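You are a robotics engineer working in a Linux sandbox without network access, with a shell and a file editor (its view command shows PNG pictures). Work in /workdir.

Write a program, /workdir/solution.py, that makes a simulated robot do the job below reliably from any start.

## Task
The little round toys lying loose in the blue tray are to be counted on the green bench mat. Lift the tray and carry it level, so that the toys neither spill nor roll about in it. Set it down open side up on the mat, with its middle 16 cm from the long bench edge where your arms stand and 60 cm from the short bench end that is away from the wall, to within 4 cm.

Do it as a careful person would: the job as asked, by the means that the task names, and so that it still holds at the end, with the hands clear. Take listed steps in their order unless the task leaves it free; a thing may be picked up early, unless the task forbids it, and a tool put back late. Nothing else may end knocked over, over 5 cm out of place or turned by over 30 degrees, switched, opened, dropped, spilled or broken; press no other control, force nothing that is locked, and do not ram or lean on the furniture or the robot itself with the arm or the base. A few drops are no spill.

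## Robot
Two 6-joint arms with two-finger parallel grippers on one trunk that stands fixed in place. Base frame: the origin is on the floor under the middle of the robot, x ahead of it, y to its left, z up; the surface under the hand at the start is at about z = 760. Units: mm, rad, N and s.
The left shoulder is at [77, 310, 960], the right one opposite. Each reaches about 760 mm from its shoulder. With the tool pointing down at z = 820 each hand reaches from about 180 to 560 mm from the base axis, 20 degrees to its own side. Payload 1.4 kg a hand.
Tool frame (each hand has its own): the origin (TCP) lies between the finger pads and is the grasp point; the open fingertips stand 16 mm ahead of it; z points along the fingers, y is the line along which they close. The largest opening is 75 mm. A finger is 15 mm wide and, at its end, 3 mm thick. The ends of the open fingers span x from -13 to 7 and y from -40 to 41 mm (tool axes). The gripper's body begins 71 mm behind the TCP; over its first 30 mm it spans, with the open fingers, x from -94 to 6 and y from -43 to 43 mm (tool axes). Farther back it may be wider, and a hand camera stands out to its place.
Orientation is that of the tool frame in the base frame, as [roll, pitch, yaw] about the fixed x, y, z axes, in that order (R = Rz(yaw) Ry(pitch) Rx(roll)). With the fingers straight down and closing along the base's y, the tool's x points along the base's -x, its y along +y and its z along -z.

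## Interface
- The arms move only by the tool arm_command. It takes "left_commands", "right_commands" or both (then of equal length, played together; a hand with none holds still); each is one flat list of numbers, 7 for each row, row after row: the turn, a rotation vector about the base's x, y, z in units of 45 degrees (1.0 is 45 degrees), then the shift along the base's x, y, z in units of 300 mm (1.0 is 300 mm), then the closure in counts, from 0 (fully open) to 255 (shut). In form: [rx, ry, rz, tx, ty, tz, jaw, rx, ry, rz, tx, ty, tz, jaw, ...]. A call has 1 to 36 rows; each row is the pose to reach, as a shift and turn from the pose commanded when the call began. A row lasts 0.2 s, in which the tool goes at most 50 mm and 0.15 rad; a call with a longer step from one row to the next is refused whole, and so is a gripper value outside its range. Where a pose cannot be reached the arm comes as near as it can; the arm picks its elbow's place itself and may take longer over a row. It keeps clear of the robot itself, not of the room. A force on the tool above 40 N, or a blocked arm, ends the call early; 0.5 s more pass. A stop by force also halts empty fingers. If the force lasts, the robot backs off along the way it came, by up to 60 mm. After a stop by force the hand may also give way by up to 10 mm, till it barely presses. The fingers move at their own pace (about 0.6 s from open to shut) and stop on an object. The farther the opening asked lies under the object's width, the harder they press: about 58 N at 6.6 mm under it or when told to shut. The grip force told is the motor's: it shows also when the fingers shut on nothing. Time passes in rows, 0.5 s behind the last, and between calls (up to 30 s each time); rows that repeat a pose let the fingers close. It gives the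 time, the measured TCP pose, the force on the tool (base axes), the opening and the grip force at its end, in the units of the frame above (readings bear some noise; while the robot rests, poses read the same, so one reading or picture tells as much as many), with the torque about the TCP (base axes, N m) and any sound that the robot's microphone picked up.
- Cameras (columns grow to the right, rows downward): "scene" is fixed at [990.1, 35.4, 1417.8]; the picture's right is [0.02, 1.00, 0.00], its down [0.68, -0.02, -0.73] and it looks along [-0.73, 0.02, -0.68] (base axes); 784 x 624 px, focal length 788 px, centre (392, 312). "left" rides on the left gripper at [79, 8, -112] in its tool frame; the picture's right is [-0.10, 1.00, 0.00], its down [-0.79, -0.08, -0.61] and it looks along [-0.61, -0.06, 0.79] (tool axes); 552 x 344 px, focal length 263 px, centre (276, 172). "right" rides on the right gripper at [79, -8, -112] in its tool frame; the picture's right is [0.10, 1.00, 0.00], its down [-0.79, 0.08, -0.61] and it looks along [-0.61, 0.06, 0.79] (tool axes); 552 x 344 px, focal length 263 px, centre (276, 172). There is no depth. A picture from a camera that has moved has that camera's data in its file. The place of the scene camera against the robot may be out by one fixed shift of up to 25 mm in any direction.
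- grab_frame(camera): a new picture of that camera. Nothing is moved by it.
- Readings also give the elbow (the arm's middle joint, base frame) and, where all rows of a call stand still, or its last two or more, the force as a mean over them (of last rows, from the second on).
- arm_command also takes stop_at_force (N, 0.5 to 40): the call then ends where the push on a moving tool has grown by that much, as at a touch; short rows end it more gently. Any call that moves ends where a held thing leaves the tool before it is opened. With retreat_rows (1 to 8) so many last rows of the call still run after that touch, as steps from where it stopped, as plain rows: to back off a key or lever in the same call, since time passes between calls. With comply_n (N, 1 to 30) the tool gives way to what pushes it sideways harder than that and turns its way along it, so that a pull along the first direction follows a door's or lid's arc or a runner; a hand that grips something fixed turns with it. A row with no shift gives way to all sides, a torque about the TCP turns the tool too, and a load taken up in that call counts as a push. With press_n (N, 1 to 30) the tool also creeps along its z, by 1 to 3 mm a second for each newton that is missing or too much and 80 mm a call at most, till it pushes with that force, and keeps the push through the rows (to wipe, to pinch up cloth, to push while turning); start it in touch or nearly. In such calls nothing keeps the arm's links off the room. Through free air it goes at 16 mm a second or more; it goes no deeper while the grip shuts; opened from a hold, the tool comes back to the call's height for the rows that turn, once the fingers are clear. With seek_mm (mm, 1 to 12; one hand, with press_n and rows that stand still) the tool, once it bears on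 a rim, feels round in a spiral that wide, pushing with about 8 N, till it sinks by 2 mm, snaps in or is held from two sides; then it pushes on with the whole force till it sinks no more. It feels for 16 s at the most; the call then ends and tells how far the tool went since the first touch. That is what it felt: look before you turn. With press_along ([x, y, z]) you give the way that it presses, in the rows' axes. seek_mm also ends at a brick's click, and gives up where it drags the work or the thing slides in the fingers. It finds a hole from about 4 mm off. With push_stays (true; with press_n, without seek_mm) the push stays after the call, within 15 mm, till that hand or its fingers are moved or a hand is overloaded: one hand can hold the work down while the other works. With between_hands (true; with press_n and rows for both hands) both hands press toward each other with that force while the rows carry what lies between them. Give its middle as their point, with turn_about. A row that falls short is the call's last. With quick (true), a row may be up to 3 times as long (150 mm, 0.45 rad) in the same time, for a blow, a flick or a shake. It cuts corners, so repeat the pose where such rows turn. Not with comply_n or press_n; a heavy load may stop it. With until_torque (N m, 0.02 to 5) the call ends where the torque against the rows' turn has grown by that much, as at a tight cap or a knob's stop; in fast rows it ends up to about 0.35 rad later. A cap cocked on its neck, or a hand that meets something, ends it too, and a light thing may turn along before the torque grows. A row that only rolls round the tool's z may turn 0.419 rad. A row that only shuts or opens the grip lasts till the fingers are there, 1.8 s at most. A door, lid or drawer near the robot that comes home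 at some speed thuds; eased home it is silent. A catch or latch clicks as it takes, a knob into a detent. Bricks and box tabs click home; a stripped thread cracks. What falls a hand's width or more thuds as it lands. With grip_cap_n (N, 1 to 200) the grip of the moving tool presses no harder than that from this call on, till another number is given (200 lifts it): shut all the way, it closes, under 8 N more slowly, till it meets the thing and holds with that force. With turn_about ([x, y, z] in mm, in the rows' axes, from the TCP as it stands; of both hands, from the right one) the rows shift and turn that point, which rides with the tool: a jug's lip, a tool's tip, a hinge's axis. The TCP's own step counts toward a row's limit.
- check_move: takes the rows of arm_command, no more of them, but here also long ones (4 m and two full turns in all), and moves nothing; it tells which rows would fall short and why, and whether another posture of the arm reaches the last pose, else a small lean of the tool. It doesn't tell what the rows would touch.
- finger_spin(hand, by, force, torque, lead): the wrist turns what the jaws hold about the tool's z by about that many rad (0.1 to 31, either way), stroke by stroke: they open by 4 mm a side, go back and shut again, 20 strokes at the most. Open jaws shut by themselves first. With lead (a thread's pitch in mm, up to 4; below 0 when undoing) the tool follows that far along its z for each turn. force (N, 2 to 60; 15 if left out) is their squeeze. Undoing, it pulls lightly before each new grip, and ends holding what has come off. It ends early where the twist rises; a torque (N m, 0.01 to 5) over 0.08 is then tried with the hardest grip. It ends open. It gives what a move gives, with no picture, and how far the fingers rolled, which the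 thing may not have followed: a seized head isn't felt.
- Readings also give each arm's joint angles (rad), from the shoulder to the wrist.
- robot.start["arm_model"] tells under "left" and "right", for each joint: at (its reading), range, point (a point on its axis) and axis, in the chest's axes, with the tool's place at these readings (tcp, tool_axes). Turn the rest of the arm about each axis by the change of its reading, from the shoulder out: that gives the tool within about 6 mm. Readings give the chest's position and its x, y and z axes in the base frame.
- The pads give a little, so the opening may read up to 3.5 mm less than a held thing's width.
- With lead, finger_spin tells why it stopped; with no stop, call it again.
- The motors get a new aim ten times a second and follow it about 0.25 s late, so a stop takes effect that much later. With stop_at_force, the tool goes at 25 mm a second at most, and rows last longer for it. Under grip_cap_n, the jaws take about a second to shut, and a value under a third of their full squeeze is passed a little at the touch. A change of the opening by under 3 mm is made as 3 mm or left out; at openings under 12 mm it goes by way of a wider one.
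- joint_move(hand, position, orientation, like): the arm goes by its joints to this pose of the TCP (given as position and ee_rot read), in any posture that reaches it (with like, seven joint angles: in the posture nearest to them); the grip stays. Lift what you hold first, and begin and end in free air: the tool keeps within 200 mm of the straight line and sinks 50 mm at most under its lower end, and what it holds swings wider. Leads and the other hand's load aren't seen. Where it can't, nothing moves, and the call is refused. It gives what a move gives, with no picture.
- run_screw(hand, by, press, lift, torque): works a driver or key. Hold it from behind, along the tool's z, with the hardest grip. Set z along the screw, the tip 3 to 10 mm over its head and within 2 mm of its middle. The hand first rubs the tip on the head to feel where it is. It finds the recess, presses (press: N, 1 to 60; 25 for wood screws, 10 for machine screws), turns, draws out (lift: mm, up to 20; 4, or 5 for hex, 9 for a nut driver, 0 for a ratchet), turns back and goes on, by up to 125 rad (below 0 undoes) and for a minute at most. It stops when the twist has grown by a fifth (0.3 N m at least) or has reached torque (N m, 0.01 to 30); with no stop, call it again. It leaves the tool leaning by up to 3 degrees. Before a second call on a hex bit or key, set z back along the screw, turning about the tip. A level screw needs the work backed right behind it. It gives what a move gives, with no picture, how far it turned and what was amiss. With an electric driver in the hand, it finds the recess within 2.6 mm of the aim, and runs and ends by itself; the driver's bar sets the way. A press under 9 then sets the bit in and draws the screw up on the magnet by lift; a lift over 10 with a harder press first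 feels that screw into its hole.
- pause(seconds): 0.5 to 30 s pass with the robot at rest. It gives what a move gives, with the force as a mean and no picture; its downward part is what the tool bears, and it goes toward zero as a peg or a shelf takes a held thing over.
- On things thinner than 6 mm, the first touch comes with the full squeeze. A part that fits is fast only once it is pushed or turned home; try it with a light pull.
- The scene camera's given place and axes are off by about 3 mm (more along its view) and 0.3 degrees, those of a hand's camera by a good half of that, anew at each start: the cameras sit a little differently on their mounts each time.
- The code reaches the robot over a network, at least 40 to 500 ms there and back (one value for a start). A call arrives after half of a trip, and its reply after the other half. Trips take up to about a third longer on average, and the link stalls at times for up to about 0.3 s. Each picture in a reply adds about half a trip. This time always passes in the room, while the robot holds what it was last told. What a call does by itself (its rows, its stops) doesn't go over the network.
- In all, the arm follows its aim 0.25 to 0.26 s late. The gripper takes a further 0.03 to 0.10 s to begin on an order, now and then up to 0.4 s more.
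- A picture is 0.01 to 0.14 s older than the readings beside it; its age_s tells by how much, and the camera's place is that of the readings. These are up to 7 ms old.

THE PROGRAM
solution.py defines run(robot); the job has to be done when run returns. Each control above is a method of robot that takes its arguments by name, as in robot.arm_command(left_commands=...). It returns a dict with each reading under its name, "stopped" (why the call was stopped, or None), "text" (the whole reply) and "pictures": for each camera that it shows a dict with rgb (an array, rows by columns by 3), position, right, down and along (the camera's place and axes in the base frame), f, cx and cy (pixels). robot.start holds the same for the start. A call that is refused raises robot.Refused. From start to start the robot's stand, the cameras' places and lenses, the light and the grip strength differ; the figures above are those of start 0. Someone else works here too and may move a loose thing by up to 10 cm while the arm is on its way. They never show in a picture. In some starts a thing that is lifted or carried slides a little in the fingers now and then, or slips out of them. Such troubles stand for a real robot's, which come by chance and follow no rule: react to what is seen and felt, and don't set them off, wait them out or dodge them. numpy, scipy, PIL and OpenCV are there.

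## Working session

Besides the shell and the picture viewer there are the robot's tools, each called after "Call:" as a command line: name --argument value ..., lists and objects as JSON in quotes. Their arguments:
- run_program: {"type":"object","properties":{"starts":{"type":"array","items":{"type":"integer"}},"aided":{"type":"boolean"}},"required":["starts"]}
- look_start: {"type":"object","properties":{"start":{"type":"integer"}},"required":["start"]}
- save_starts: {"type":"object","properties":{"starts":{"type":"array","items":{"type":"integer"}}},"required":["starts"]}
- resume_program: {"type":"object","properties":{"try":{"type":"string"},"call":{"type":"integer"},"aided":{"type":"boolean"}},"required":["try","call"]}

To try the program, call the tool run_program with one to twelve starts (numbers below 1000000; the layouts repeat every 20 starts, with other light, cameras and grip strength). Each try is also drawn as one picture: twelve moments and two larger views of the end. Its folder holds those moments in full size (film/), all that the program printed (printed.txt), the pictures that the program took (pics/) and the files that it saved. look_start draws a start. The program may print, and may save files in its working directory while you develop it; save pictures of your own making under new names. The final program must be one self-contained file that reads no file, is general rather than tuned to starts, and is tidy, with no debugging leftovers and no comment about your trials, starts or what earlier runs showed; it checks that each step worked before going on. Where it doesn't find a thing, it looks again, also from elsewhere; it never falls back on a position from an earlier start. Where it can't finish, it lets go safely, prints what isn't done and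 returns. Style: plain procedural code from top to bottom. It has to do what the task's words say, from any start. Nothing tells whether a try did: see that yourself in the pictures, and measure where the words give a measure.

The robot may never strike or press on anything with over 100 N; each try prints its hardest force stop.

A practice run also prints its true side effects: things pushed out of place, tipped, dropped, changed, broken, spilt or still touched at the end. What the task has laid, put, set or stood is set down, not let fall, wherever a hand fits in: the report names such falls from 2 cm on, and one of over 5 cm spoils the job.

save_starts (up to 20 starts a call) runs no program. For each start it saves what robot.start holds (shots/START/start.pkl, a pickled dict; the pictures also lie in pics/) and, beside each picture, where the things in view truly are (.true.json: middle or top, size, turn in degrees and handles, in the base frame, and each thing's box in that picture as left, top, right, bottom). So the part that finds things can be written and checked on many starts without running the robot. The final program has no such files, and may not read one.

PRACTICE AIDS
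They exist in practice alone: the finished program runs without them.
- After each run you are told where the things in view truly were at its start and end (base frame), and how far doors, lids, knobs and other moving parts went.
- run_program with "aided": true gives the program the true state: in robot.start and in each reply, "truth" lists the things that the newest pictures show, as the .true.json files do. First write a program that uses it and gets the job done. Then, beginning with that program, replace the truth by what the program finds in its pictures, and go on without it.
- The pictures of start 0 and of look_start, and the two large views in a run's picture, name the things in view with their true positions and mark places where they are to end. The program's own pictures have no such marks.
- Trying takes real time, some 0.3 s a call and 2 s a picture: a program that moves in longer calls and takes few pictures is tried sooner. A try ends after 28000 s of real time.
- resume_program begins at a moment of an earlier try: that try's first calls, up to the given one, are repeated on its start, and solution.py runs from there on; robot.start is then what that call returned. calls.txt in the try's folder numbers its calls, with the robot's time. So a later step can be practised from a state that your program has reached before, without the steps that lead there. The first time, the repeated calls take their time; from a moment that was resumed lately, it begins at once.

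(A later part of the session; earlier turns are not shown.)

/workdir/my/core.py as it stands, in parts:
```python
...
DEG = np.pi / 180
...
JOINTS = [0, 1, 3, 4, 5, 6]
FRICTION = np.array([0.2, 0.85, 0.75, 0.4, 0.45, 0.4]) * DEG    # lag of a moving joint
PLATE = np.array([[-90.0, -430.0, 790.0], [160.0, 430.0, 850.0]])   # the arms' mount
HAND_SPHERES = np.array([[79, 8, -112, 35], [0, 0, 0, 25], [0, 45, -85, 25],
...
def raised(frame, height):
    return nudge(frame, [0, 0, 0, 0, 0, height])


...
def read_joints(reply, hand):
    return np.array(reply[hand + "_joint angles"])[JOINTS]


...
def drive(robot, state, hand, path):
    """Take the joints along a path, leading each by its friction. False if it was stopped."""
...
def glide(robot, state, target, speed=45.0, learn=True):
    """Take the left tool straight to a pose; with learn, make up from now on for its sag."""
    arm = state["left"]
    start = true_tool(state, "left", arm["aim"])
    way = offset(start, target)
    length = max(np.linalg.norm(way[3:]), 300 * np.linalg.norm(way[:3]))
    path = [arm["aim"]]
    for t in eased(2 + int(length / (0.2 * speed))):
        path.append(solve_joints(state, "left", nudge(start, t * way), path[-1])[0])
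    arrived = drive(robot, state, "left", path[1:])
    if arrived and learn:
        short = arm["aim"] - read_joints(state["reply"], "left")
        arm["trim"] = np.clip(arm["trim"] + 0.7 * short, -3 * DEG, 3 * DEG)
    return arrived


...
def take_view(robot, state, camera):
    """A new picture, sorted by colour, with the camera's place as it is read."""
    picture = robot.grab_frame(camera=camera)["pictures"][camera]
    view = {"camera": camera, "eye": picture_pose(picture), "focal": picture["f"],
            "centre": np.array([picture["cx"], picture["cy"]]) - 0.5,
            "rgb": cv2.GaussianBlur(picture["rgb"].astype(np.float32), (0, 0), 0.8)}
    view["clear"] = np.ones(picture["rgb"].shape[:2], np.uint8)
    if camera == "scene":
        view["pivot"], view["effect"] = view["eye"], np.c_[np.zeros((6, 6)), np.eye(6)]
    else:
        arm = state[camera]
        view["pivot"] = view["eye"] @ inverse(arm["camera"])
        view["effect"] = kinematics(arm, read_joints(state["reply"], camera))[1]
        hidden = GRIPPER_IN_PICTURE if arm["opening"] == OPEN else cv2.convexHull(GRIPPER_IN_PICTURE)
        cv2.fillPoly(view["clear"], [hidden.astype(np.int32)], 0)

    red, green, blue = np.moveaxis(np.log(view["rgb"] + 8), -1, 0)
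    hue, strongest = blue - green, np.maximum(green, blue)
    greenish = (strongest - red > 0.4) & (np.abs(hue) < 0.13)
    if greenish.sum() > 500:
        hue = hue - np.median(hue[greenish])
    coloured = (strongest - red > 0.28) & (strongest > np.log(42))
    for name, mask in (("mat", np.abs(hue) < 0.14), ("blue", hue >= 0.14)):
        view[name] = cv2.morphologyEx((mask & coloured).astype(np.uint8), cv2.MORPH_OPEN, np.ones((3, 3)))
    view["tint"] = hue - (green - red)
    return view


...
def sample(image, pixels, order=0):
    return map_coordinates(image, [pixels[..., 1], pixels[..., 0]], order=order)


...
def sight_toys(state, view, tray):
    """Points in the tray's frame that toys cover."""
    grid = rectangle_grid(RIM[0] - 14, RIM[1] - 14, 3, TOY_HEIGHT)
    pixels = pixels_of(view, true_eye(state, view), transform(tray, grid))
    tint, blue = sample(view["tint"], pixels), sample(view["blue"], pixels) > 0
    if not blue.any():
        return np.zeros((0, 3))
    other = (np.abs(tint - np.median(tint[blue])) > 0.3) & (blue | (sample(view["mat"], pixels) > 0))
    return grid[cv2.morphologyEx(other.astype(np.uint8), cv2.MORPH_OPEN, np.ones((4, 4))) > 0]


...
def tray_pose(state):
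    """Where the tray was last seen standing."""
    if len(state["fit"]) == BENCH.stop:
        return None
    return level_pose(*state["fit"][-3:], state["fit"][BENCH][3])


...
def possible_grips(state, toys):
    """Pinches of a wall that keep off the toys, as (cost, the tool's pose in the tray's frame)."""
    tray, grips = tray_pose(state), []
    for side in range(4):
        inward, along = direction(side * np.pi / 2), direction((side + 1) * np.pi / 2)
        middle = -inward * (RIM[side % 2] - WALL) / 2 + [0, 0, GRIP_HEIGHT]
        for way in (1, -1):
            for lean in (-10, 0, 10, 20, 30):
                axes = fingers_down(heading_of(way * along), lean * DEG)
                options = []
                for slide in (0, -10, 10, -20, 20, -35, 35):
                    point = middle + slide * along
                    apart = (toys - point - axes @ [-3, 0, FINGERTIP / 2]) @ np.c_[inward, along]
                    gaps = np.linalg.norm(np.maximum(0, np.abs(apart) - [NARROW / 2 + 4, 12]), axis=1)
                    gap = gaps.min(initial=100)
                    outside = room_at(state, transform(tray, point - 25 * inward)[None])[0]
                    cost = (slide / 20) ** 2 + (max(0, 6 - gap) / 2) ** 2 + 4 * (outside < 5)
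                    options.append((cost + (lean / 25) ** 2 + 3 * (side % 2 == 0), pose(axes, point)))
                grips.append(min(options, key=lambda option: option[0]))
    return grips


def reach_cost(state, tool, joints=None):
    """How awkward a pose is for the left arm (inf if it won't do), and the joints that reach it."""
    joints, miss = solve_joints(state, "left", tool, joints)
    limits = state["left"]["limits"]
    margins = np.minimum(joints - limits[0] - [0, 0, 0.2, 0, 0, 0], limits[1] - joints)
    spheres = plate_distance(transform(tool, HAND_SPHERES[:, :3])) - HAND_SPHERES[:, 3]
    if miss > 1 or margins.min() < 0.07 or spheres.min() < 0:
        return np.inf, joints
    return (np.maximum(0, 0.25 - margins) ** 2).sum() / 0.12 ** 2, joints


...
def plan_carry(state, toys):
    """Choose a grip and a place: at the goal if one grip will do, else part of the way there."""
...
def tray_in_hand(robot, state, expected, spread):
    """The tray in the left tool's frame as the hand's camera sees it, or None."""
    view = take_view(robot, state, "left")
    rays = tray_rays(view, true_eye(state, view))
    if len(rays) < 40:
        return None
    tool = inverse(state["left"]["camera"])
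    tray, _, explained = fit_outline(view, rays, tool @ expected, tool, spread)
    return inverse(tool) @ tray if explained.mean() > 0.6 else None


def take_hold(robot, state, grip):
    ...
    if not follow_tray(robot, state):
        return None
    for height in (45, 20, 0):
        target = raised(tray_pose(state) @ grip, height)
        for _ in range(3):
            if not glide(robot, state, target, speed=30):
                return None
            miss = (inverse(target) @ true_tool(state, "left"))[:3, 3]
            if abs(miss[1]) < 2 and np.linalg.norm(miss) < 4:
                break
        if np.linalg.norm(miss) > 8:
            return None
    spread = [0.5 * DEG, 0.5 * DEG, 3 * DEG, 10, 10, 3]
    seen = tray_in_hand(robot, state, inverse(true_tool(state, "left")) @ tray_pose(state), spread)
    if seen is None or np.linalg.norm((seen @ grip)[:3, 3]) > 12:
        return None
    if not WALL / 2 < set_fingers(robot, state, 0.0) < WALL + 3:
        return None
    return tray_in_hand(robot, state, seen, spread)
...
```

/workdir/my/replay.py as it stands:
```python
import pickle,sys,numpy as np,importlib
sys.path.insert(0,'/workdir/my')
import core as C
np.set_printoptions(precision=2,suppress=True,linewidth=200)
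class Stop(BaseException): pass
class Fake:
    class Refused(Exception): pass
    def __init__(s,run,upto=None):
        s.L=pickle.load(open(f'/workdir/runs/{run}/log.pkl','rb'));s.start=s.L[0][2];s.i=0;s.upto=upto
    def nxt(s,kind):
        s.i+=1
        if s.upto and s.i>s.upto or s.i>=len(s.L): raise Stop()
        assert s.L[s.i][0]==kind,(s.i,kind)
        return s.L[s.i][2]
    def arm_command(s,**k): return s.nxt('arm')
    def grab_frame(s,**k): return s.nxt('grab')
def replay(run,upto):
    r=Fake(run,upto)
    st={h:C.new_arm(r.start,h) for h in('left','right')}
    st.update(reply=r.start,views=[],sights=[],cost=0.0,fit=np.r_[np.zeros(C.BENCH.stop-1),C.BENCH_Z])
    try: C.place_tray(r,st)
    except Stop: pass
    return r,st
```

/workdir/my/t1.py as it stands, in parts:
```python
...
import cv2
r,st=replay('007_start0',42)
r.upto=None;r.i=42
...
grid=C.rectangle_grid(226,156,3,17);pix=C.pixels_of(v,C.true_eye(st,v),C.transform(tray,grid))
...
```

```bash
cd /workdir && python3 - <<'EOF'
s=open('my/core.py').read()
def rep(a,b):
    global s
    assert s.count(a)==1,a
    s=s.replace(a,b)
rep("[0.2, 0.85, 0.75, 0.4, 0.45, 0.4]","[0.2, 0.75, 0.45, 0.35, 0.28, 0.3]")
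rep("""    for name, mask in (("mat", np.abs(hue) < 0.14), ("blue", hue >= 0.14)):
        view[name] = cv2.morphologyEx((mask & coloured).astype(np.uint8), cv2.MORPH_OPEN, np.ones((3, 3)))
    view["tint"] = hue - (green - red)
""","""    bluish = coloured & (hue >= 0.14)
    if bluish.any():
        bluish &= blue > np.median(blue[bluish]) - 1.0
    for name, mask in (("mat", coloured & (np.abs(hue) < 0.14)), ("blue", bluish), ("coloured", coloured)):
        view[name] = cv2.morphologyEx(mask.astype(np.uint8), cv2.MORPH_OPEN, np.ones((3, 3)))
    view["tint"] = hue - (green - red)
""")
rep("""    other = (np.abs(tint - np.median(tint[blue])) > 0.3) & (blue | (sample(view["mat"], pixels) > 0))
    return grid[cv2.morphologyEx(other.astype(np.uint8), cv2.MORPH_OPEN, np.ones((4, 4))) > 0]
""","""    other = (np.abs(tint - np.median(tint[blue])) > 0.2) & (sample(view["coloured"], pixels) > 0)
    other = cv2.morphologyEx(other.astype(np.uint8), cv2.MORPH_CLOSE, np.ones((3, 3)))
    return grid[cv2.morphologyEx(other, cv2.MORPH_OPEN, np.ones((5, 5))) > 0]
""")
rep("""    arrived = drive(robot, state, "left", path[1:])
    if arrived and learn:
        short = arm["aim"] - read_joints(state["reply"], "left")
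        arm["trim"] = np.clip(arm["trim"] + 0.7 * short, -3 * DEG, 3 * DEG)
""","""    arrived = drive(robot, state, "left", path[1:])
    if arrived and learn:
        short = arm["aim"] - read_joints(state["reply"], "left")
        arm["trim"] = np.clip(arm["trim"] + 0.5 * short, -3 * DEG, 3 * DEG)
""")
rep("for lean in (-10, 0, 10, 20, 30):","for lean in (-10, 0, 10, 18, 25):")
rep("""    margins = np.minimum(joints - limits[0] - [0, 0, 0.2, 0, 0, 0], limits[1] - joints)
""","""    margins = np.minimum(joints - limits[0], limits[1] - joints)
    margins[2] = min(margins[2], (joints[2] - STRAIGHT_ELBOW) / 2)
""")
rep("""PLATE = np""","""STRAIGHT_ELBOW = 12 * DEG
PLATE = np""")
rep("if abs(miss[1]) < 2 and np.linalg.norm(miss) < 4:","if abs(miss[1]) < 2.5 and np.linalg.norm(miss) < 7:")
rep("if np.linalg.norm(miss) > 8:","if abs(miss[1]) > 5 or np.linalg.norm(miss) > 12:")
rep("explained.mean() > 0.6 else None","explained.mean() > 0.5 else None")
open('my/core.py','w').write(s)
EOF
cat my/core.py my/dbg.py > solution.py; cd my; python3 t1.py; python3 - <<'EOF'
from replay import *
r,st=replay('007_start0',27)
t=C.sight_toys(st,st['views'][10],C.tray_pose(st));print(len(t),t[t[:,1]>0].min(0),t[t[:,1]>0].max(0),t[t[:,1]<0].mean(0))
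g,p=C.plan_carry(st,t);print(g,p)
for h in (0,38,62): print(np.degrees(C.reach_cost(st,C.raised(C.tray_pose(st)@g,h),st['left']['at'])[1]))
EOF
```

```text
206 [ 4.52 22.88 17.  ] [34.65 56.44 17.  ] [-20.17 -38.98  17.  ]
[[-0.91  0.    0.42  0.  ]
 [ 0.    1.   -0.   82.8 ]
 [-0.42  0.   -0.91 29.  ]
 [ 0.    0.    0.    1.  ]] [[   0.76   -0.65    0.    358.67]
 [   0.65    0.76    0.   -166.96]
 [   0.      0.      1.    760.42]
 [   0.      0.      0.      1.  ]]
[ 17.5   63.56  51.69  52.72 110.24  59.44]
[ 17.5   61.7   46.58  59.69 110.24  59.44]
[ 17.5   61.47  41.57  64.93 110.24  59.44]Traceback (most recent call last):
  File "/workdir/my/t1.py", line 3, in <module>
    r,st=replay('007_start0',42)
         ~~~~~~^^^^^^^^^^^^^^^^^
  File "/workdir/my/replay.py", line 21, in replay
    try: C.place_tray(r,st)
         ~~~~~~~~~~~~^^^^^^
  File "/workdir/my/core.py", line 913, in place_tray
    held = take_hold(robot, state, grip)
  File "/workdir/my/core.py", line 833, in take_hold
    seen = tray_in_hand(robot, state, inverse(true_tool(state, "left")) @ tray_pose(state), spread)
  File "/workdir/my/core.py", line 799, in tray_in_hand
    view = take_view(robot, state, "left")
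  File "/workdir/my/core.py", line 307, in take_view
    picture = robot.grab_frame(camera=camera)["pictures"][camera]
              ~~~~~~~~~~~~~~~~^^^^^^^^^^^^^^^
  File "/workdir/my/replay.py", line 16, in grab_frame
    def grab_frame(s,**k): return s.nxt('grab')
                                  ~~~~~^^^^^^^^
  File "/workdir/my/replay.py", line 13, in nxt
    assert s.L[s.i][0]==kind,(s.i,kind)
           ^^^^^^^^^^^^^^^^^
AssertionError: (41, 'grab')
```

Call:
run_program --starts '[1,2,3]' --aided true

```text
start 1: the program ran to its end; ended at 111 s after 73 calls; force stops 0; side effects: none; picture: runs/008_start1/film.png
truly, at the start (base frame, mm): parts tray middle [566.0, 170.0, 785.0], turned -45.0 degrees; bench top [523.0, -240.0, 760.0], turned -135.0 degrees; light pen plug middle [274.0, -272.0, 767.0], turned -45.0 degrees; television plug middle [605.0, -143.0, 857.0], turned -123.0 degrees; power meter middle [624.0, -112.0, 809.0], turned -123.0 degrees; meter reset key middle [644.0, -118.0, 840.0], slid to -0.0 (shut 0.0, open 1.0); light pen middle [234.0, -368.0, 767.0], turned -135.0 degrees; meter mode key middle [657.0, -98.0, 840.0], slid to -0.0 (shut 0.0, open 1.0); phono plug middle [418.0, -389.0, 765.0], turned 74.0 degrees; television mains cord middle [329.0, -430.0, 791.0]; power adapter middle [673.0, -31.0, 811.0], turned -123.0 degrees; toy blob middle [580.0, 127.0, 777.0], turned -135.0 degrees; console reset button middle [508.0, -402.0, 831.0], slid to -0.0 (shut 0.0, open 3.0); console power switch middle [540.0, -403.0, 832.0], slid to 12.0 (shut 0.0, open 12.0); gamepad plug middle [627.0, -296.0, 791.0], turned 179.0 degrees; power board middle [685.0, -19.0, 777.0], turned -123.0 degrees
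truly, at the end (base frame, mm): parts tray middle [303.0, -85.0, 785.0], turned -85.0 degrees; bench top [523.0, -240.0, 760.0], turned -135.0 degrees; toy blob middle [319.0, -44.0, 777.0], turned -175.0 degrees; toy blob middle [287.0, -127.0, 777.0], turned -175.0 degrees; light pen plug middle [274.0, -272.0, 767.0], turned -45.0 degrees; light pen middle [234.0, -368.0, 767.0], turned -135.0 degrees; television mains cord middle [329.0, -430.0, 791.0]; phono plug middle [418.0, -389.0, 765.0], turned 74.0 degrees; light pen cord middle [100.0, -464.0, 763.0]; console reset button middle [508.0, -402.0, 831.0], slid to -0.0 (shut 0.0, open 3.0); television remote middle [258.0, -541.0, 769.0], turned -31.0 degrees; console power switch middle [540.0, -403.0, 832.0], slid to 12.0 (shut 0.0, open 12.0); black lead middle [406.0, -500.0, 762.0]; television plug middle [605.0, -143.0, 857.0], turned -123.0 degrees; game cartridge middle [580.0, -441.0, 828.0], turned 179.0 degrees
truly, parts that move: meter reset key slides from 0 (shut) to 1 (open) mm: -0 at the start, -0 to -0 on the way, -0 at the end; meter mode key slides from 0 (shut) to 1 (open) mm: -0 at the start, -0 to -0 on the way, -0 at the end; console reset button slides from 0 (shut) to 3 (open) mm: -0 at the start, -0 to -0 on the way, -0 at the end; console power switch slides from 0 (shut) to 12 (open) mm: 12 at the start, 12 to 12 on the way, 12 at the end; television up key slides from 0 (shut) to 2 (open) mm: -0 at the start, -0 to -0 on the way, -0 at the end; television remote aspect key slides from 0 (shut) to 1 (open) mm: -0 at the start, -0 to -0 on the way, -0 at the end; television remote left key slides from 0 (shut) to 1 (open) mm: -0 at the start, -0 to -0 on the way, -0 at the end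; television remote quieter key slides from 0 (shut) to 1 (open) mm: -0 at the start, -0 to -0 on the way, -0 at the end
Done: the tray stands 15 mm from its place and the hands are clear.

start 2: the program ran to its end; ended at 109 s after 73 calls; force stops 0; side effects: none; picture: runs/008_start2/film.png
truly, at the start (base frame, mm): parts tray middle [601.0, 134.0, 785.0], turned -45.0 degrees; light pen plug middle [309.0, -308.0, 767.0], turned -45.0 degrees; light pen middle [270.0, -404.0, 767.0], turned -135.0 degrees; television mains cord middle [364.0, -466.0, 791.0]; power meter middle [660.0, -148.0, 809.0], turned -123.0 degrees; phono plug middle [453.0, -425.0, 765.0], turned 74.0 degrees; console reset button middle [544.0, -437.0, 831.0], slid to -0.0 (shut 0.0, open 3.0); toy blob middle [615.0, 92.0, 777.0], turned -135.0 degrees; console power switch middle [576.0, -438.0, 832.0], slid to 12.0 (shut 0.0, open 12.0); power adapter middle [708.0, -66.0, 811.0], turned -123.0 degrees
truly, at the end (base frame, mm): parts tray middle [331.0, -123.0, 785.0], turned -48.0 degrees; bench top [559.0, -276.0, 760.0], turned -135.0 degrees; toy blob middle [319.0, -80.0, 777.0], turned -138.0 degrees; toy blob middle [343.0, -167.0, 777.0], turned -138.0 degrees; light pen plug middle [309.0, -308.0, 767.0], turned -45.0 degrees; light pen middle [270.0, -404.0, 767.0], turned -135.0 degrees; television mains cord middle [364.0, -466.0, 791.0]; light pen cord middle [136.0, -499.0, 763.0]; phono plug middle [453.0, -425.0, 765.0], turned 74.0 degrees; console reset button middle [544.0, -437.0, 831.0], slid to -0.0 (shut 0.0, open 3.0); black lead middle [441.0, -536.0, 762.0]; console power switch middle [576.0, -438.0, 832.0],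 slid to 12.0 (shut 0.0, open 12.0); television plug middle [640.0, -178.0, 857.0], turned -123.0 degrees
truly, parts that move: console reset button slides from 0 (shut) to 3 (open) mm: -0 at the start, -0 to -0 on the way, -0 at the end; console power switch slides from 0 (shut) to 12 (open) mm: 12 at the start, 12 to 12 on the way, 12 at the end; meter reset key slides from 0 (shut) to 1 (open) mm: -0 at the start, -0 to -0 on the way, -0 at the end; meter mode key slides from 0 (shut) to 1 (open) mm: -0 at the start, -0 to -0 on the way, -0 at the end; television volume up key slides from 0 (shut) to 2 (open) mm: -0 at the start, -0 to -0 on the way, -0 at the end; television down key slides from 0 (shut) to 2 (open) mm: -0 at the start, -0 to -0 on the way, -0 at the end; television remote aspect key slides from 0 (shut) to 1 (open) mm: -0 at the start, -0 to -0 on the way, -0 at the end; television up key slides from 0 (shut) to 2 (open) mm: -0 at the start, -0 to -0 on the way, -0 at the end
Done: the tray stands 3 mm from its place and the hands are clear.

start 3: the program ran to its end; ended at 225 s after 165 calls; force stops 0; side effects: toy green tipped; picture: runs/008_start3/film.png
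truly, at the start (base frame, mm): parts tray middle [636.0, 99.0, 785.0], turned -45.0 degrees; bench top [594.0, -311.0, 760.0], turned -135.0 degrees; light pen plug middle [344.0, -343.0, 767.0], turned -45.0 degrees; toy blob middle [622.0, 141.0, 777.0], turned -135.0 degrees; light pen middle [305.0, -439.0, 767.0], turned -135.0 degrees; toy blob middle [651.0, 57.0, 777.0], turned -135.0 degrees; television mains cord middle [400.0, -501.0, 791.0]; television plug middle [675.0, -214.0, 857.0], turned -123.0 degrees; phono plug middle [489.0, -460.0, 765.0], turned 74.0 degrees
truly, at the end (base frame, mm): parts tray middle [373.0, -154.0, 785.0], turned -46.0 degrees; bench top [594.0, -311.0, 760.0], turned -135.0 degrees; toy blob middle [412.0, -165.0, 779.0], turned -151.0 degrees; toy blob middle [394.0, -205.0, 777.0], turned -137.0 degrees; light pen plug middle [344.0, -343.0, 767.0], turned -45.0 degrees; light pen middle [305.0, -439.0, 767.0], turned -135.0 degrees; television mains cord middle [400.0, -501.0, 791.0]; light pen cord middle [171.0, -535.0, 763.0]; television remote one key middle [342.0, -561.0, 779.0], slid to -0.0 (shut 0.0, open 1.0); television remote source key middle [373.0, -563.0, 779.0], slid to -0.0 (shut 0.0, open 1.0); phono plug middle [489.0, -460.0, 765.0], turned 74.0 degrees; television remote six key middle [360.0, -589.0, 779.0], slid to -0.0 (shut 0.0, open 1.0); television remote middle [329.0, -612.0, 769.0], turned -31.0 degrees; console reset button middle [579.0, -473.0, 831.0], slid to -0.0 (shut 0.0, open 3.0); television plug middle [675.0, -214.0, 857.0], turned -123.0 degrees; television remote right key middle [327.0, -643.0, 779.0], slid to -0.0 (shut 0.0, open 1.0)
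truly, parts that move: meter reset key slides from 0 (shut) to 1 (open) mm: -0 at the start, -0 to -0 on the way, -0 at the end; meter mode key slides from 0 (shut) to 1 (open) mm: -0 at the start, -0 to -0 on the way, -0 at the end; television remote one key slides from 0 (shut) to 1 (open) mm: -0 at the start, -0 to -0 on the way, -0 at the end; television remote source key slides from 0 (shut) to 1 (open) mm: -0 at the start, -0 to -0 on the way, -0 at the end; television remote six key slides from 0 (shut) to 1 (open) mm: -0 at the start, -0 to -0 on the way, -0 at the end; television remote right key slides from 0 (shut) to 1 (open) mm: -0 at the start, -0 to -0 on the way, -0 at the end; television remote louder key slides from 0 (shut) to 1 (open) mm: -0 at the start, -0 to -0 on the way, -0 at the end; console reset button slides from 0 (shut) to 3 (open) mm: -0 at the start, -0 to -0 on the way, -0 at the end
The tray slipped out of the fingers.
The carry is broken off for a new grip.
The carry is broken off for a new grip.
Done: the tray stands 2 mm from its place and the hands are clear.
```

```bash
cd /workdir && cat runs/008_start3/dbg.txt | sed -n '13,200p' | sed 's/array//g; s/trim \[[^]]*\]//; s/cpu[0-9.]*//' | cut -c1-260
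```

```text
27 look right ['tray', 'edge'] 40 dcost 5.6 tray [634.4 104.7 760.1  45.4   0. ] goal [ 368.7 -152.2  760.1] h135.4  T[636, 99, 785]y-45 tilt0 [760, 810] b[622, 141, 777] b[651, 57, 777]
plan  grip [ 0.  82.8 29. ] head 45 lean 18 place [ 368.7 -152.2  760.1   41.4    0. ] shift [0. 0. 0.] room 27 toycells 191
29 look left ['tray', 'edge'] 43 dcost 8.2 tray [634.2 102.8 760.2  45.2   0. ] goal [ 368.8 -153.   760.2] h135.3  T[636, 99, 785]y-45 tilt0 [760, 810] b[622, 141, 777] b[651, 57, 777]
30 glide t56.7 True [575.5 161.2 851.2] err [ 0.1  0.  -0.1] [-0.3  0.1 -0.6]  gap 74.9 F [-7.3, 1.3, -0.8]
31 look left ['tray', 'edge'] 46 dcost 3.8 tray [636.4 104.6 760.3  45.1   0. ] goal [ 369.  -153.1  760.3] h135.3  T[636, 99, 785]y-45 tilt0 [760, 810] b[622, 141, 777] b[651, 57, 777]
32 glide t58.4 True [577.8 163.1 834.3] err [0.  1.  0.2] [-3.2  0.8 -7.9]  gap 22.1 F [-2.6, -0.4, 0.5]
33 look left ['tray', 'edge'] 49 dcost 3.0 tray [636.2 104.1 760.5  45.    0. ] goal [ 369.2 -153.4  760.5] h135.2  T[636, 99, 785]y-45 tilt0 [760, 810] b[622, 141, 777] b[651, 57, 777]
34 glide t59.8 True [577.7 162.7 834.5] err [-0.2 -0.2 -0.1] [ 1.4 -1.   2.8]  gap 22.1 F [-5.8, 1.5, -0.7]
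35 glide t61.8 True [577.7 162.7 809.5] err [-0.   0.1 -0. ] [-0.3 -0.1  0.3]  gap 22.1 F [4.9, -2.2, -0.2]
36 glide t63.6 True [577.7 162.7 789.5] err [-0.   0.1 -0. ] [-1.1  0.1 -3.3]  gap 22.1 F [2.3, -1.3, 0.4]
37   inhand (([-0.3, -0. ,  0.2]), ([ 1.1, -0.8, -0.4]), ([635.7, 102.7, 760. ,  44.9,   0.3])) T[636, 99, 785]y-45 tilt0 [760, 810] b[622, 141, 777] b[651, 57, 777]
39   inhand (([ 0.2,  0. , -0.1]), ([1.9, 1.9, 0.2]), ([633.9, 102.9, 760.8,  45. ,   0.1])) T[635, 100, 785]y-45 tilt0 [760, 810] b[621, 143, 777] b[649, 58, 777]
40 glide t66.4 True [577.1 162.8 790.5] err [0.1 0.1 0. ] [-0.5  1.2 -2.3]  gap 3.6 F [-6.2, 1.9, -1.5]
41   inhand (([ 0.1, -0.6,  0. ]), ([ 0.1, -0.1,  1.4]), ([633.9, 104.5, 760.2,  45. ,   0.6])) T[634, 101, 786]y-45 tilt0 [760, 811] b[620, 143, 778] b[648, 58, 777]
42 glide t67.9 True [576.8 162.6 805.9] err [ 0.7  1.4 -0.1] [-5.5  2.1 -4.6]  gap 3.6 F [-7.7, 2.3, -2.2]
43   inhand (([ 0. , -0.2,  0. ]), ([0.3, 0.1, 0.4]), ([627.4, 105.3, 770.9,  44.9,   1.5])) T[629, 102, 797]y-45 tilt2 [768, 827] b[615, 144, 790] b[643, 59, 788]
  !! 70.2 stopped in row 5 (left hand): the held thing left the tool; the commanded pose is now the measured one ['stopped in row 5 (left hand): the held thing left the tool; the commanded pose is now the measured one']
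44 glide t70.2 False [577.  162.6 826.4] err [ 0.4 -0.  -0.2] [-0.4  0.2  1.5]  gap 0.0 F [0.9, -1.3, 0.2]
46 glide t73.8 True [578.  162.4 890. ] err [-0.4 -1.  -0. ] [-6.7  1.7 -4.7]  gap 22.1 F [4.8, -1.5, -0.4]
49 look left ['tray'] 52 dcost 3.9 tray [632.3 100.6 760.5  45.4   0. ] goal [ 369.3 -153.5  760.5] h135.2  T[634, 100, 785]y-44 tilt0 [760, 810] b[626, 134, 777] b[656, 51, 777]
51 look right ['tray', 'edge'] 52 dcost 4.0 tray [632.  102.6 760.4  45.6   0. ] goal [ 369.1 -153.5  760.4] h135.2  T[634, 100, 785]y-44 tilt0 [760, 810] b[626, 134, 777] b[656, 51, 777]
53 look right ['tray', 'edge'] 52 dcost 6.6 tray [632.5 103.7 760.5  45.7   0. ] goal [ 368.9 -153.6  760.5] h135.3  T[634, 100, 785]y-44 tilt0 [760, 810] b[626, 134, 777] b[656, 51, 777]
plan  grip [ 0.  82.8 29. ] head 46 lean 18 place [ 368.9 -153.6  760.5   41.7    0. ] shift [0. 0. 0.] room 26 toycells 203
55 look left ['tray', 'edge'] 55 dcost 3.5 tray [632.4 103.8 760.6  45.7   0. ] goal [ 368.9 -153.8  760.6] h135.2  T[634, 100, 785]y-44 tilt0 [760, 810] b[626, 134, 777] b[656, 51, 777]
56 glide t90.5 True [573.2 161.6 851.6] err [-0.1  0.1 -0.2] [ 0.9 -0.3 -0.3]  gap 74.9 F [-8.8, 3.2, -0.9]
57 look left ['tray', 'edge'] 58 dcost 2.7 tray [634.6 105.7 760.6  45.6   0. ] goal [ 369.  -153.8  760.6] h135.2  T[634, 100, 785]y-44 tilt0 [760, 810] b[626, 134, 777] b[656, 51, 777]
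58 glide t92.1 True [575.4 163.6 834.6] err [0.3 1.4 0.1] [ -4.4  -0.1 -14.6]  gap 21.4 F [8.3, -3.0, 0.0]
59 look left ['tray', 'edge'] 61 dcost 1.5 tray [634.7 105.7 760.7  45.5   0. ] goal [ 369.1 -153.9  760.7] h135.2  T[634, 100, 785]y-44 tilt0 [760, 810] b[626, 134, 777] b[656, 51, 777]
60 glide t93.6 True [575.7 163.7 834.7] err [-0.1 -0.1  0. ] [ 1.2  0.3 -0.7]  gap 21.4 F [-4.4, 1.3, -0.9]
61 glide t95.6 True [575.7 163.7 809.7] err [-0.1 -0.  -0. ] [-0.6  0.6  2.4]  gap 21.4 F [-6.2, 1.5, -1.4]
62 glide t97.3 True [575.7 163.7 789.7] err [-0.2 -0.5  0.1] [1.4 0.2 5.8]  gap 21.4 F [2.4, -0.8, 1.0]
63   inhand (([-0.2,  0. , -0.2]), ([ 1.9, -0.1, -0.2]), ([633.6, 104.5, 760.1,  45.7,   0.2])) T[634, 100, 785]y-44 tilt0 [760, 810] b[626, 134, 777] b[656, 51, 777]
65   inhand (([0.3, 0.1, 0.1]), ([-0.8, -0.7, -0.4]), ([634.1, 104.2, 760.1,  45.4,   0.1])) T[634, 100, 785]y-45 tilt0 [760, 810] b[627, 134, 777] b[655, 52, 777]
66 glide t100.4 True [576.9 163.9 799.1] err [ 0.2  0.6 -0.1] [-2.3  1.1 -1.3]  gap 3.6 F [-2.9, 1.0, -3.3]
67   inhand (([ 0.1, -0.2, -0.1]), ([ 1.7,  0.1, -0.8]), ([630.1, 104.2, 762.8,  45.3,   0.5])) T[632, 101, 786]y-45 tilt0 [760, 812] b[624, 135, 778] b[652, 53, 778]
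68 glide t101.9 True [578.3 165.2 812.9] err [ 0.5  1.2 -0.1] [-5.6  1.  -6.9]  gap 3.6 F [-6.0, 0.8, -2.4]
69   inhand (([-0. , -1.1,  0.1]), ([ 2.8, -0. ,  3.2]), ([626.8, 104.7, 765.9,  45.2,   1.4])) T[629, 102, 790]y-45 tilt1 [763, 817] b[621, 136, 782] b[650, 53, 781]
70 glide t103.6 True [579.5 166.4 836.8] err [ 0.7  0.4 -0.2] [-1.5  2.4 -1.3]  gap 3.6 F [-7.4, 1.4, -2.4]
71   inhand (([0.1, 0.9, 0.1]), ([-3.9,  0. ,  0.8]), ([634.4, 109.1, 796.7,  45.1,   1. ])) T[634, 104, 821]y-45 tilt1 [794, 848] b[626, 138, 813] b[655, 55, 812]
72 glide t105.9 True [544.1 131.8 836.4] err [ 0.5  0.8 -0.1] [-2.9  0.1 -3.7]  gap 3.6 F [8.6, -2.9, -2.0]
73   inhand (([-0. , -0.3,  0.1]), ([ 0.7, -0. ,  0. ]), ([597.1,  71.9, 793.3,  44.8,   0.9])) T[599, 71, 816]y-45 tilt1 [790, 843] b[591, 105, 809] b[619, 22, 808]
74 glide t108.0 True [511.9 100.5 836.6] err [ 0.1  0.1 -0. ] [-0.7 -0.1 -1.1]  gap 3.6 F [5.5, -2.8, -1.8]
75   inhand (([-0. , -0.4, -0.1]), ([ 0.8, -0. ,  0.3]), ([566.8,  39.4, 796.7,  44.5,   0.4])) T[568, 39, 820]y-45 tilt0 [795, 846] b[561, 73, 812] b[589, -10, 812]
76 glide t110.2 True [479.7  69.2 837.1] err [ 0.  -0.   0.3] [ 0.9  0.5 -0.2]  gap 3.6 F [5.8, -2.8, -3.2]
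77   inhand (([0.1, 0.6, 0. ]), ([-2.4,  0.1,  5. ]), ([538.2,  10.6, 794.3,  44.3,   0.5])) T[537, 9, 816]y-46 tilt0 [790, 842] b[530, 43, 808] b[558, -41, 807]
78 glide t112.5 True [444.3  34.8 841.1] err [0.  0.5 0.1] [-0.7  0.7 -0.3]  gap 3.6 F [5.5, -3.7, -2.4]
79   inhand (([-0. , -0.1,  0. ]), ([ 0.5, -0.1, -0.2]), ([500.3, -24.2, 797.7,  43.7,   0.5])) T[500, -26, 819]y-46 tilt1 [792, 847] b[493, 8, 812] b[520, -76, 810]
80 glide t114.8 True [412.    3.4 841.1] err [ 0.1 -0.1 -0.3] [-0.3 -0.6  0.7]  gap 3.6 F [4.1, -3.4, -2.0]
81   inhand (([0. , 0. , 0.1]), ([1.5, 0.1, 2.5]), ([467.1, -58.4, 796.4,  42.7,   0.1])) T[467, -59, 816]y-47 tilt2 [787, 845] b[461, -25, 809] b[486, -109, 807]
82 glide t116.5 True [412.5   3.9 825.9] err [-0.3 -0.3 -0.2] [-0.1 -1.6  1. ]  gap 3.6 F [-1.0, 1.3, -0.1]
83   inhand (([ 0. , -0.3,  0. ]), ([ 0.5, -0. ,  0.3]), ([468.1, -59.2, 781.7,  42.9,   0.5])) T[468, -60, 802]y-47 tilt2 [774, 831] b[461, -26, 795] b[487, -110, 794]
84 glide t118.3 True [412.8   4.1 813.4] err [-0.1  0.4  0.1] [-1.2  0.2 -0.9]  gap 3.6 F [-1.6, 0.5, 0.3]
85   inhand (([-0. , -0.5, -0. ]), ([-0. , -0.1,  1.3]), ([467.7, -56.3, 765.2,  43.2,   0.2])) T[467, -59, 788]y-47 tilt1 [760, 816] b[460, -25, 780] b[486, -108, 779]
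86 glide t120.2 True [412.4   3.9 803.6] err [-0.7  0.1 -0.1] [ 0.9 -1.4  6.3]  gap 3.6 F [1.5, -1.9, 1.9]
87 glide t121.6 True [412.4   3.9 798.6] err [-0.9  0.2 -0.1] [ 1.1 -1.2 10.8]  gap 3.6 F [1.5, -1.5, 4.1]
88 glide t123.0 True [412.4   3.9 793.6] err [-1.   0.1 -0.1] [ 1.4 -1.5 15.3]  gap 3.6 F [2.0, -3.2, 6.4]
90 glide t127.4 True [419.3  -3.6 890. ] err [-0.   0.1  0.1] [1.7 1.4 0.4]  gap 22.4 F [1.3, -1.9, -1.7]
93 look left ['tray'] 64 dcost 14.0 tray [465.3 -63.  760.8  43.2   0. ] goal [ 369.2 -154.   760.8] h135.2  T[468, -61, 785]y-47 tilt0 [760, 810] b[462, -27, 777] b[487, -110, 777]
95 look right ['tray', 'edge'] 64 dcost 14.2 tray [467.3 -58.2 760.6  43.3   0. ] goal [ 369.  -153.2  760.6] h135.3  T[468, -61, 785]y-47 tilt0 [760, 810] b[462, -27, 777] b[487, -110, 777]
97 look right ['tray', 'edge'] 64 dcost 4.0 tray [467.6 -57.8 760.8  43.3   0. ] goal [ 369.1 -153.2  760.8] h135.3  T[468, -61, 785]y-47 tilt0 [760, 810] b[462, -27, 777] b[487, -110, 777]
plan  grip [ 0.  82.8 29. ] head 43 lean -0 place [ 369.1 -153.2  760.8   43.3    0. ] shift [0. 0. 0.] room 25 toycells 218
99 look left ['tray', 'edge'] 67 dcost 13.9 tray [465.6 -60.2 760.9  43.    0. ] goal [ 369.1 -153.1  760.9] h135.3  T[468, -61, 785]y-47 tilt0 [760, 810] b[462, -27, 777] b[487, -110, 777]
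100 glide t145.6 True [409.1   0.4 851.9] err [ 0.5 -0.   0.1] [-0.6  0.6 -1.5]  gap 74.9 F [-1.1, 1.1, 0.8]
101 look left ['tray', 'edge'] 70 dcost 4.5 tray [466.  -58.5 761.   43.1   0. ] goal [ 369.1 -153.2  761. ] h135.3  T[468, -61, 785]y-47 tilt0 [760, 810] b[462, -27, 777] b[487, -110, 777]
102 glide t147.3 True [409.4   2.  835. ] err [-0.3 -0.1  0. ] [ 0.1  0.7 -1.5]  gap 21.4 F [0.7, -0.4, 2.3]
103 look left ['tray', 'edge'] 73 dcost 2.3 tray [466.  -58.7 761.   43.1   0. ] goal [ 369.1 -153.1  761. ] h135.3  T[468, -61, 785]y-47 tilt0 [760, 810] b[462, -27, 777] b[487, -110, 777]
104 glide t148.8 True [409.5   1.8 835. ] err [-0.2  0.   0. ] [-0.2  0.9 -1.6]  gap 21.4 F [-4.1, 3.2, -0.1]
105 glide t150.8 True [409.5   1.8 810. ] err [-0.1  0.2 -0. ] [ 0.5 -0.7  2. ]  gap 21.4 F [-0.1, 0.3, 0.7]
106 glide t152.6 True [409.5   1.8 790. ] err [-0.1  0.1 -0. ] [ 0.2 -0.5  1.5]  gap 21.4 F [-0.6, -0.4, 0.9]
107   inhand (([0.2, 0.2, 0.5]), ([-1.7, -1.1,  0.6]), ([467.5, -59. , 760.6,  42.6,   0.3])) T[468, -61, 785]y-47 tilt0 [760, 810] b[462, -27, 777] b[487, -110, 777]
109   inhand (([ 0.1,  0.1, -0.4]), ([ 1.9,  0.7, -0.7]), ([466.3, -59.5, 760.6,  43. ,   0.4])) T[468, -61, 785]y-47 tilt0 [760, 810] b[462, -27, 777] b[487, -110, 777]
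110 glide t155.5 True [409.9   1.  795.2] err [0.  0.3 0. ] [-0.9  1.2 -3.4]  gap 3.6 F [-7.3, 5.3, -0.9]
111   inhand (([0. , 0.1, 0.1]), ([ 0. ,  0.1, -0.2]), ([465. , -58.3, 761.2,  42.9,   0.4])) T[468, -60, 786]y-47 tilt0 [760, 811] b[461, -26, 778] b[487, -110, 777]
112 glide t157.0 True [409.9   0.9 809. ] err [ 1.2  1.3 -0.2] [-3.4  3.8 -5.2]  gap 3.6 F [6.2, -2.8, -3.1]
113   inhand (([-0., -0.,  0.]), ([-0. ,  0.1,  0.1]), ([462. , -55.2, 771. ,  42.8,   1.8])) T[465, -56, 793]y-47 tilt2 [765, 822] b[458, -22, 787] b[483, -106, 783]
114 glide t158.7 True [409.9   0.9 829.1] err [ 0.4 -0.2  0.1] [ 0.4  1.2 -2.3]  gap 3.0 F [0.4, 0.4, -3.1]
115   inhand (([-0.2,  0.8,  0. ]), ([ 0.8,  0.2, 32.4]), ([465.8, -58.2, 763.6,  43.1,   0.5])) T[469, -58, 787]y-47 tilt1 [760, 814] b[498, -76, 780] b[491, -110, 778]
116 glide t160.4 True [410.3   0.9 843.5] err [ 0.6  0.8 -0.1] [-2.6  1.9 -2.7]  gap 3.0 F [0.4, 0.4, -3.7]
117   inhand (([-1.1,  0.2,  0.1]), ([-1.4,  2. ,  7.6]), ([461.1, -53.8, 767.6,  42.8,   2.1])) T[465, -56, 794]y-47 tilt6 [760, 828] b[505, -64, 784] b[486, -106, 780]
118 glide t161.9 True [410.5  -1.5 838.2] err [ 0.4 -0.2  0.2] [-0.9  0.3 -0.1]  gap 3.0 F [6.4, -3.8, -1.9]
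119   inhand (([-0.4, -0.1, -0.1]), ([ 0.3, -0.3, -0.7]), ([465.5, -58.4, 767.6,  43.2,   0.7])) T[468, -59, 793]y-47 tilt4 [760, 826] b[510, -67, 785] b[489, -110, 781]
120 glide t163.8 True [410.5  -1.2 826.5] err [-0.3 -0.2  0.1] [ 0.1 -1.1  1.7]  gap 3.0 F [-3.7, 1.9, -1.0]
122 glide t167.7 True [410.7  -2.3 890. ] err [0.1 0.2 0.1] [-0.5  0.4 -0.8]  gap 22.1 F [-0.4, -0.3, -2.0]
125 look left ['tray'] 76 dcost 10.6 tray [465.7 -63.  761.   43.3   0. ] goal [ 369.1 -153.1  761. ] h135.3  T[468, -63, 785]y-47 tilt0 [760, 810] b[499, -80, 779] b[489, -115, 777]
127 look right ['tray', 'edge'] 76 dcost 7.2 tray [466.9 -60.2 761.   43.4   0. ] goal [ 369.1 -152.7  761. ] h135.4  T[468, -63, 785]y-47 tilt0 [760, 810] b[499, -80, 779] b[489, -115, 777]
129 look right ['tray', 'edge'] 76 dcost 3.0 tray [467.2 -59.9 761.1  43.4   0. ] goal [ 369.1 -152.8  761.1] h135.4  T[468, -63, 785]y-47 tilt0 [760, 810] b[499, -80, 779] b[489, -115, 777]
plan  grip [ 0.  82.8 29. ] head 43 lean -0 place [ 369.1 -152.8  761.1   43.4    0. ] shift [0. 0. 0.] room 25 toycells 261
131 look left ['tray', 'edge'] 79 dcost 11.5 tray [465.7 -61.6 761.1  43.1   0. ] goal [ 369.1 -152.7  761.1] h135.4  T[468, -63, 785]y-47 tilt0 [760, 810] b[499, -80, 779] b[489, -115, 777]
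132 glide t185.7 True [409.2  -1.1 852.1] err [ 0.5 -0.1  0.1] [ 0.1  0.9 -0.8]  gap 74.9 F [-1.8, 0.0, -0.1]
133 look left ['tray', 'edge'] 82 dcost 3.9 tray [466.1 -60.  761.2  43.1   0. ] goal [ 369.1 -152.8  761.2] h135.4  T[468, -63, 785]y-47 tilt0 [760, 810] b[499, -80, 779] b[489, -115, 777]
134 glide t187.4 True [409.6   0.4 835.2] err [-0.1 -0.1  0.2] [ 0.5 -0.2  0.7]  gap 22.4 F [-0.3, -1.3, 1.5]
135 look left ['tray', 'edge'] 85 dcost 1.2 tray [466.1 -60.3 761.2  43.1   0. ] goal [ 369.2 -152.8  761.2] h135.4  T[468, -63, 785]y-47 tilt0 [760, 810] b[499, -80, 779] b[489, -115, 777]
136 glide t188.8 True [409.5   0.1 835.2] err [-0.   0.1 -0.1] [-0.1  0.4 -1.1]  gap 22.4 F [-1.6, -0.1, 0.6]
137 glide t190.8 True [409.5   0.1 810.2] err [-0.1 -0.  -0.1] [-0.1  0.4 -0.4]  gap 22.4 F [-0.3, -0.7, 1.3]
138 glide t192.6 True [409.5   0.1 790.2] err [-0.1 -0.1 -0. ] [ 0.5 -0.   0.4]  gap 22.4 F [-0.2, -1.1, 2.0]
139   inhand (([0.1, 0.1, 0.3]), ([-0.3, -1.5,  0.7]), ([467. , -61.6, 760.6,  42.8,   0.1])) T[468, -63, 785]y-47 tilt0 [760, 810] b[499, -80, 779] b[489, -115, 777]
141   inhand (([ 0. ,  0. , -0.2]), ([ 1.1,  1.2, -0.2]), ([465.3, -61. , 760.4,  43. ,   0.2])) T[468, -63, 785]y-47 tilt0 [760, 810] b[499, -80, 779] b[488, -114, 777]
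142 glide t195.4 True [409.6   0.3 795. ] err [0.4 0.4 0. ] [-1.1  1.7 -1.9]  gap 3.6 F [-1.3, 0.8, -2.2]
143   inhand (([0. , 0.1, 0. ]), ([ 0. ,  0. , -0.3]), ([463.9, -59.2, 762.7,  42.9,   0.5])) T[466, -61, 786]y-47 tilt1 [760, 812] b[497, -78, 780] b[487, -112, 777]
144 glide t197.0 True [409.7   0.3 808.7] err [ 1.3  1.4 -0. ] [-4.6  5.3 -7.9]  gap 3.6 F [0.0, -0.7, -3.4]
145   inhand (([ 0. , -0.1,  0. ]), ([0.2, 0.1, 0.1]), ([459.7, -55.1, 768.4,  42.9,   1.9])) T[463, -57, 791]y-47 tilt2 [763, 820] b[494, -74, 784] b[483, -108, 781]
146 glide t198.7 True [409.9   0.4 828.9] err [ 0.9  0.5 -0.1] [-2.4  3.9 -4.2]  gap 3.6 F [0.7, 0.1, -4.4]
147   inhand (([-0. , -0.4,  0. ]), ([0. , 0. , 0.7]), ([462.6, -56.5, 792.7,  42.9,   1.2])) T[465, -58, 816]y-47 tilt1 [788, 844] b[496, -75, 809] b[485, -110, 806]
148 glide t200.8 True [377.7 -30.4 829.6] err [0.2 0.2 0. ] [-1.7  0.3 -1.7]  gap 3.6 F [4.9, -3.9, -2.9]
149   inhand (([-0., -0., -0.]), ([-0. ,  0. ,  0.1]), ([431.4, -91.1, 796.8,  43.1,   0.3])) T[435, -90, 818]y-47 tilt1 [792, 845] b[469, -104, 812] b[456, -141, 810]
150 glide t202.9 True [345.5 -61.1 829.7] err [ 0.1  0.3 -0.1] [-1.6  0.2 -0.8]  gap 3.6 F [4.3, -2.7, -2.3]
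151   inhand (([-0. , -0.1,  0. ]), ([ 0.1, -0. ,  0.2]), ([ 399.2, -122.1,  797.7,   43.1,    0.3])) T[403, -121, 819]y-47 tilt1 [793, 846] b[443, -131, 813] b[424, -172, 811]
152 glide t205.2 True [313.3 -91.8 829.9] err [ 0.1  0.4 -0.1] [-1.6 -0.3  1.6]  gap 3.6 F [-2.9, 4.8, -2.2]
153   inhand (([-0. ,  0.1, -0. ]), ([-0.2,  0. , -0.1]), ([ 367.2, -153. ,  800.3,   43.3,    0.5])) T[372, -152, 822]y-47 tilt1 [795, 848] b[417, -157, 815] b[393, -203, 813]
154 glide t207.2 True [313.2 -91.9 811.8] err [-0.1  0.4  0. ] [-0.4 -0.1  0.1]  gap 3.6 F [-1.3, 0.2, -1.2]
155   inhand (([-0. ,  0.5,  0. ]), ([-0.2,  0. , -0.9]), ([ 368.5, -152.9,  781.8,   43.4,    0.9])) T[372, -152, 802]y-47 tilt1 [776, 829] b[417, -158, 796] b[393, -203, 794]
156 glide t209.1 True [313.  -92.1 797.9] err [-0.2 -0.1  0.2] [ 0.2 -0.2  0.8]  gap 3.6 F [0.2, 0.6, -0.9]
157   inhand (([ 0. , -0.2,  0. ]), ([ 0. , -0.1,  0.3]), ([ 369.6, -153. ,  769. ,   43.6,    0.3])) T[374, -152, 790]y-46 tilt1 [763, 816] b[418, -158, 784] b[395, -203, 781]
158 glide t211.0 True [313.  -92.  787.2] err [-0.6 -0.1  0.3] [ 0.3 -2.3  5.5]  gap 3.6 F [0.6, 0.6, 1.5]
159 glide t212.4 True [313.  -92.  782.2] err [-0.6 -0.1  0.3] [ 0.5 -2.5 10.6]  gap 3.6 F [0.2, 0.5, 3.8]
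160 glide t213.7 True [313.  -92.  777.2] err [-0.5 -0.   0.3] [ 0.  -2.  15.1]  gap 3.6 F [-0.5, 1.1, 6.7]
162 glide t218.4 True [ 316.6 -100.2  890. ] err [-0.1  0.1  0.2] [-0.  -0.8  0.6]  gap 21.4 F [6.2, -7.5, 0.1]
165 look left ['tray'] 88 dcost 23.8 tray [ 369.8 -154.5  761.3   44.1    0. ] goal [ 369.  -152.5  761.3] h135.4  T[373, -154, 785]y-46 tilt0 [760, 810] b[412, -165, 779] b[394, -205, 777]
```

View /workdir/runs/008_start3/film.png

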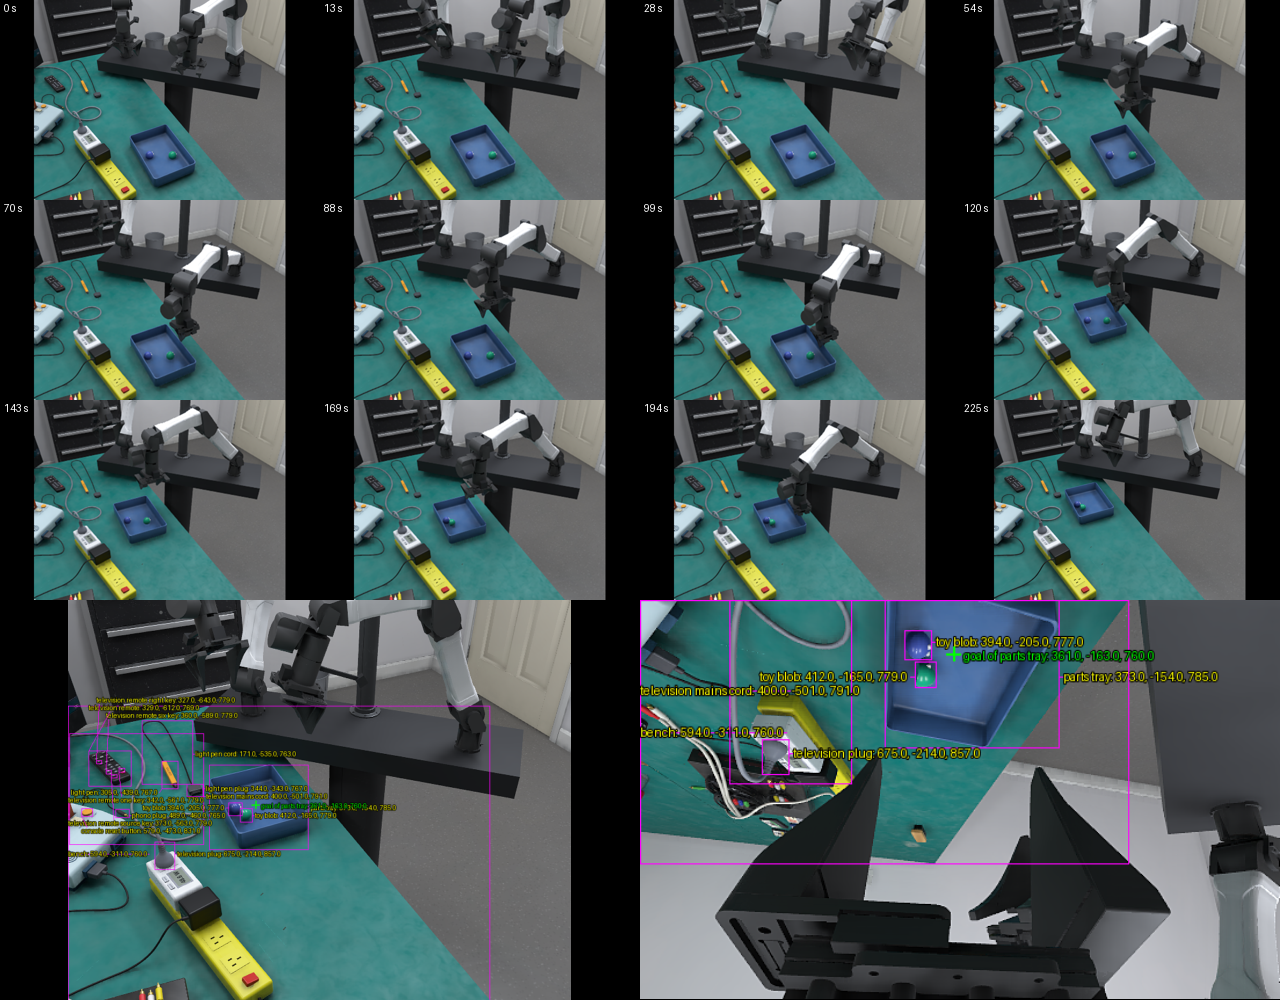

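```bash
cd /workdir && ls runs/008_start3/pics/*left.png | awk -F/ '{printf "%d:%s ",NR-1,$4}'; sed -n '40,46p;112,118p' runs/008_start3/calls.txt | cut -c1-200
```

```text
0:000_left.png 1:011_left.png 2:013_left.png 3:016_left.png 4:028_left.png 5:036_left.png 6:038_left.png 7:040_left.png 8:045_left.png 9:048_left.png 10:050_left.png 11:052_left.png 12:060_left.png 13:068_left.png 14:070_left.png 15:072_left.png 16:077_left.png 17:080_left.png 18:082_left.png 19:084_left.png 20:086_left.png 21:089_left.png 22:091_left.png 23:093_left.png 24:096_left.png 25:098_left.png 26:100_left.png 27:102_left.png 28:112_left.png 29:120_left.png 30:122_left.png 31:124_left.png 32:129_left.png 33:131_left.png 34:133_left.png 35:135_left.png 36:137_left.png 37:140_left.png 38:142_left.png 39:149_left.png 40:156_left.png 41:158_left.png 42:160_left.png 43:164_left.png 44:167_left.png 45:169_left.png 46:171_left.png 47:173_left.png 48:175_left.png 49:177_left.png 50:180_left.png 51:182_left.png 52:184_left.png 53:193_left.png 40 66.4 s arm_command
41 66.5 s grab_frame
42 67.9 s arm_command
43 68.0 s grab_frame
44 70.2 s arm_command
45 71.5 s arm_command
46 73.8 s arm_command
112 157.0 s arm_command
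113 157.1 s grab_frame
114 158.7 s arm_command
115 158.8 s grab_frame
116 160.4 s arm_command
117 160.5 s grab_frame
118 161.9 s arm_command
```

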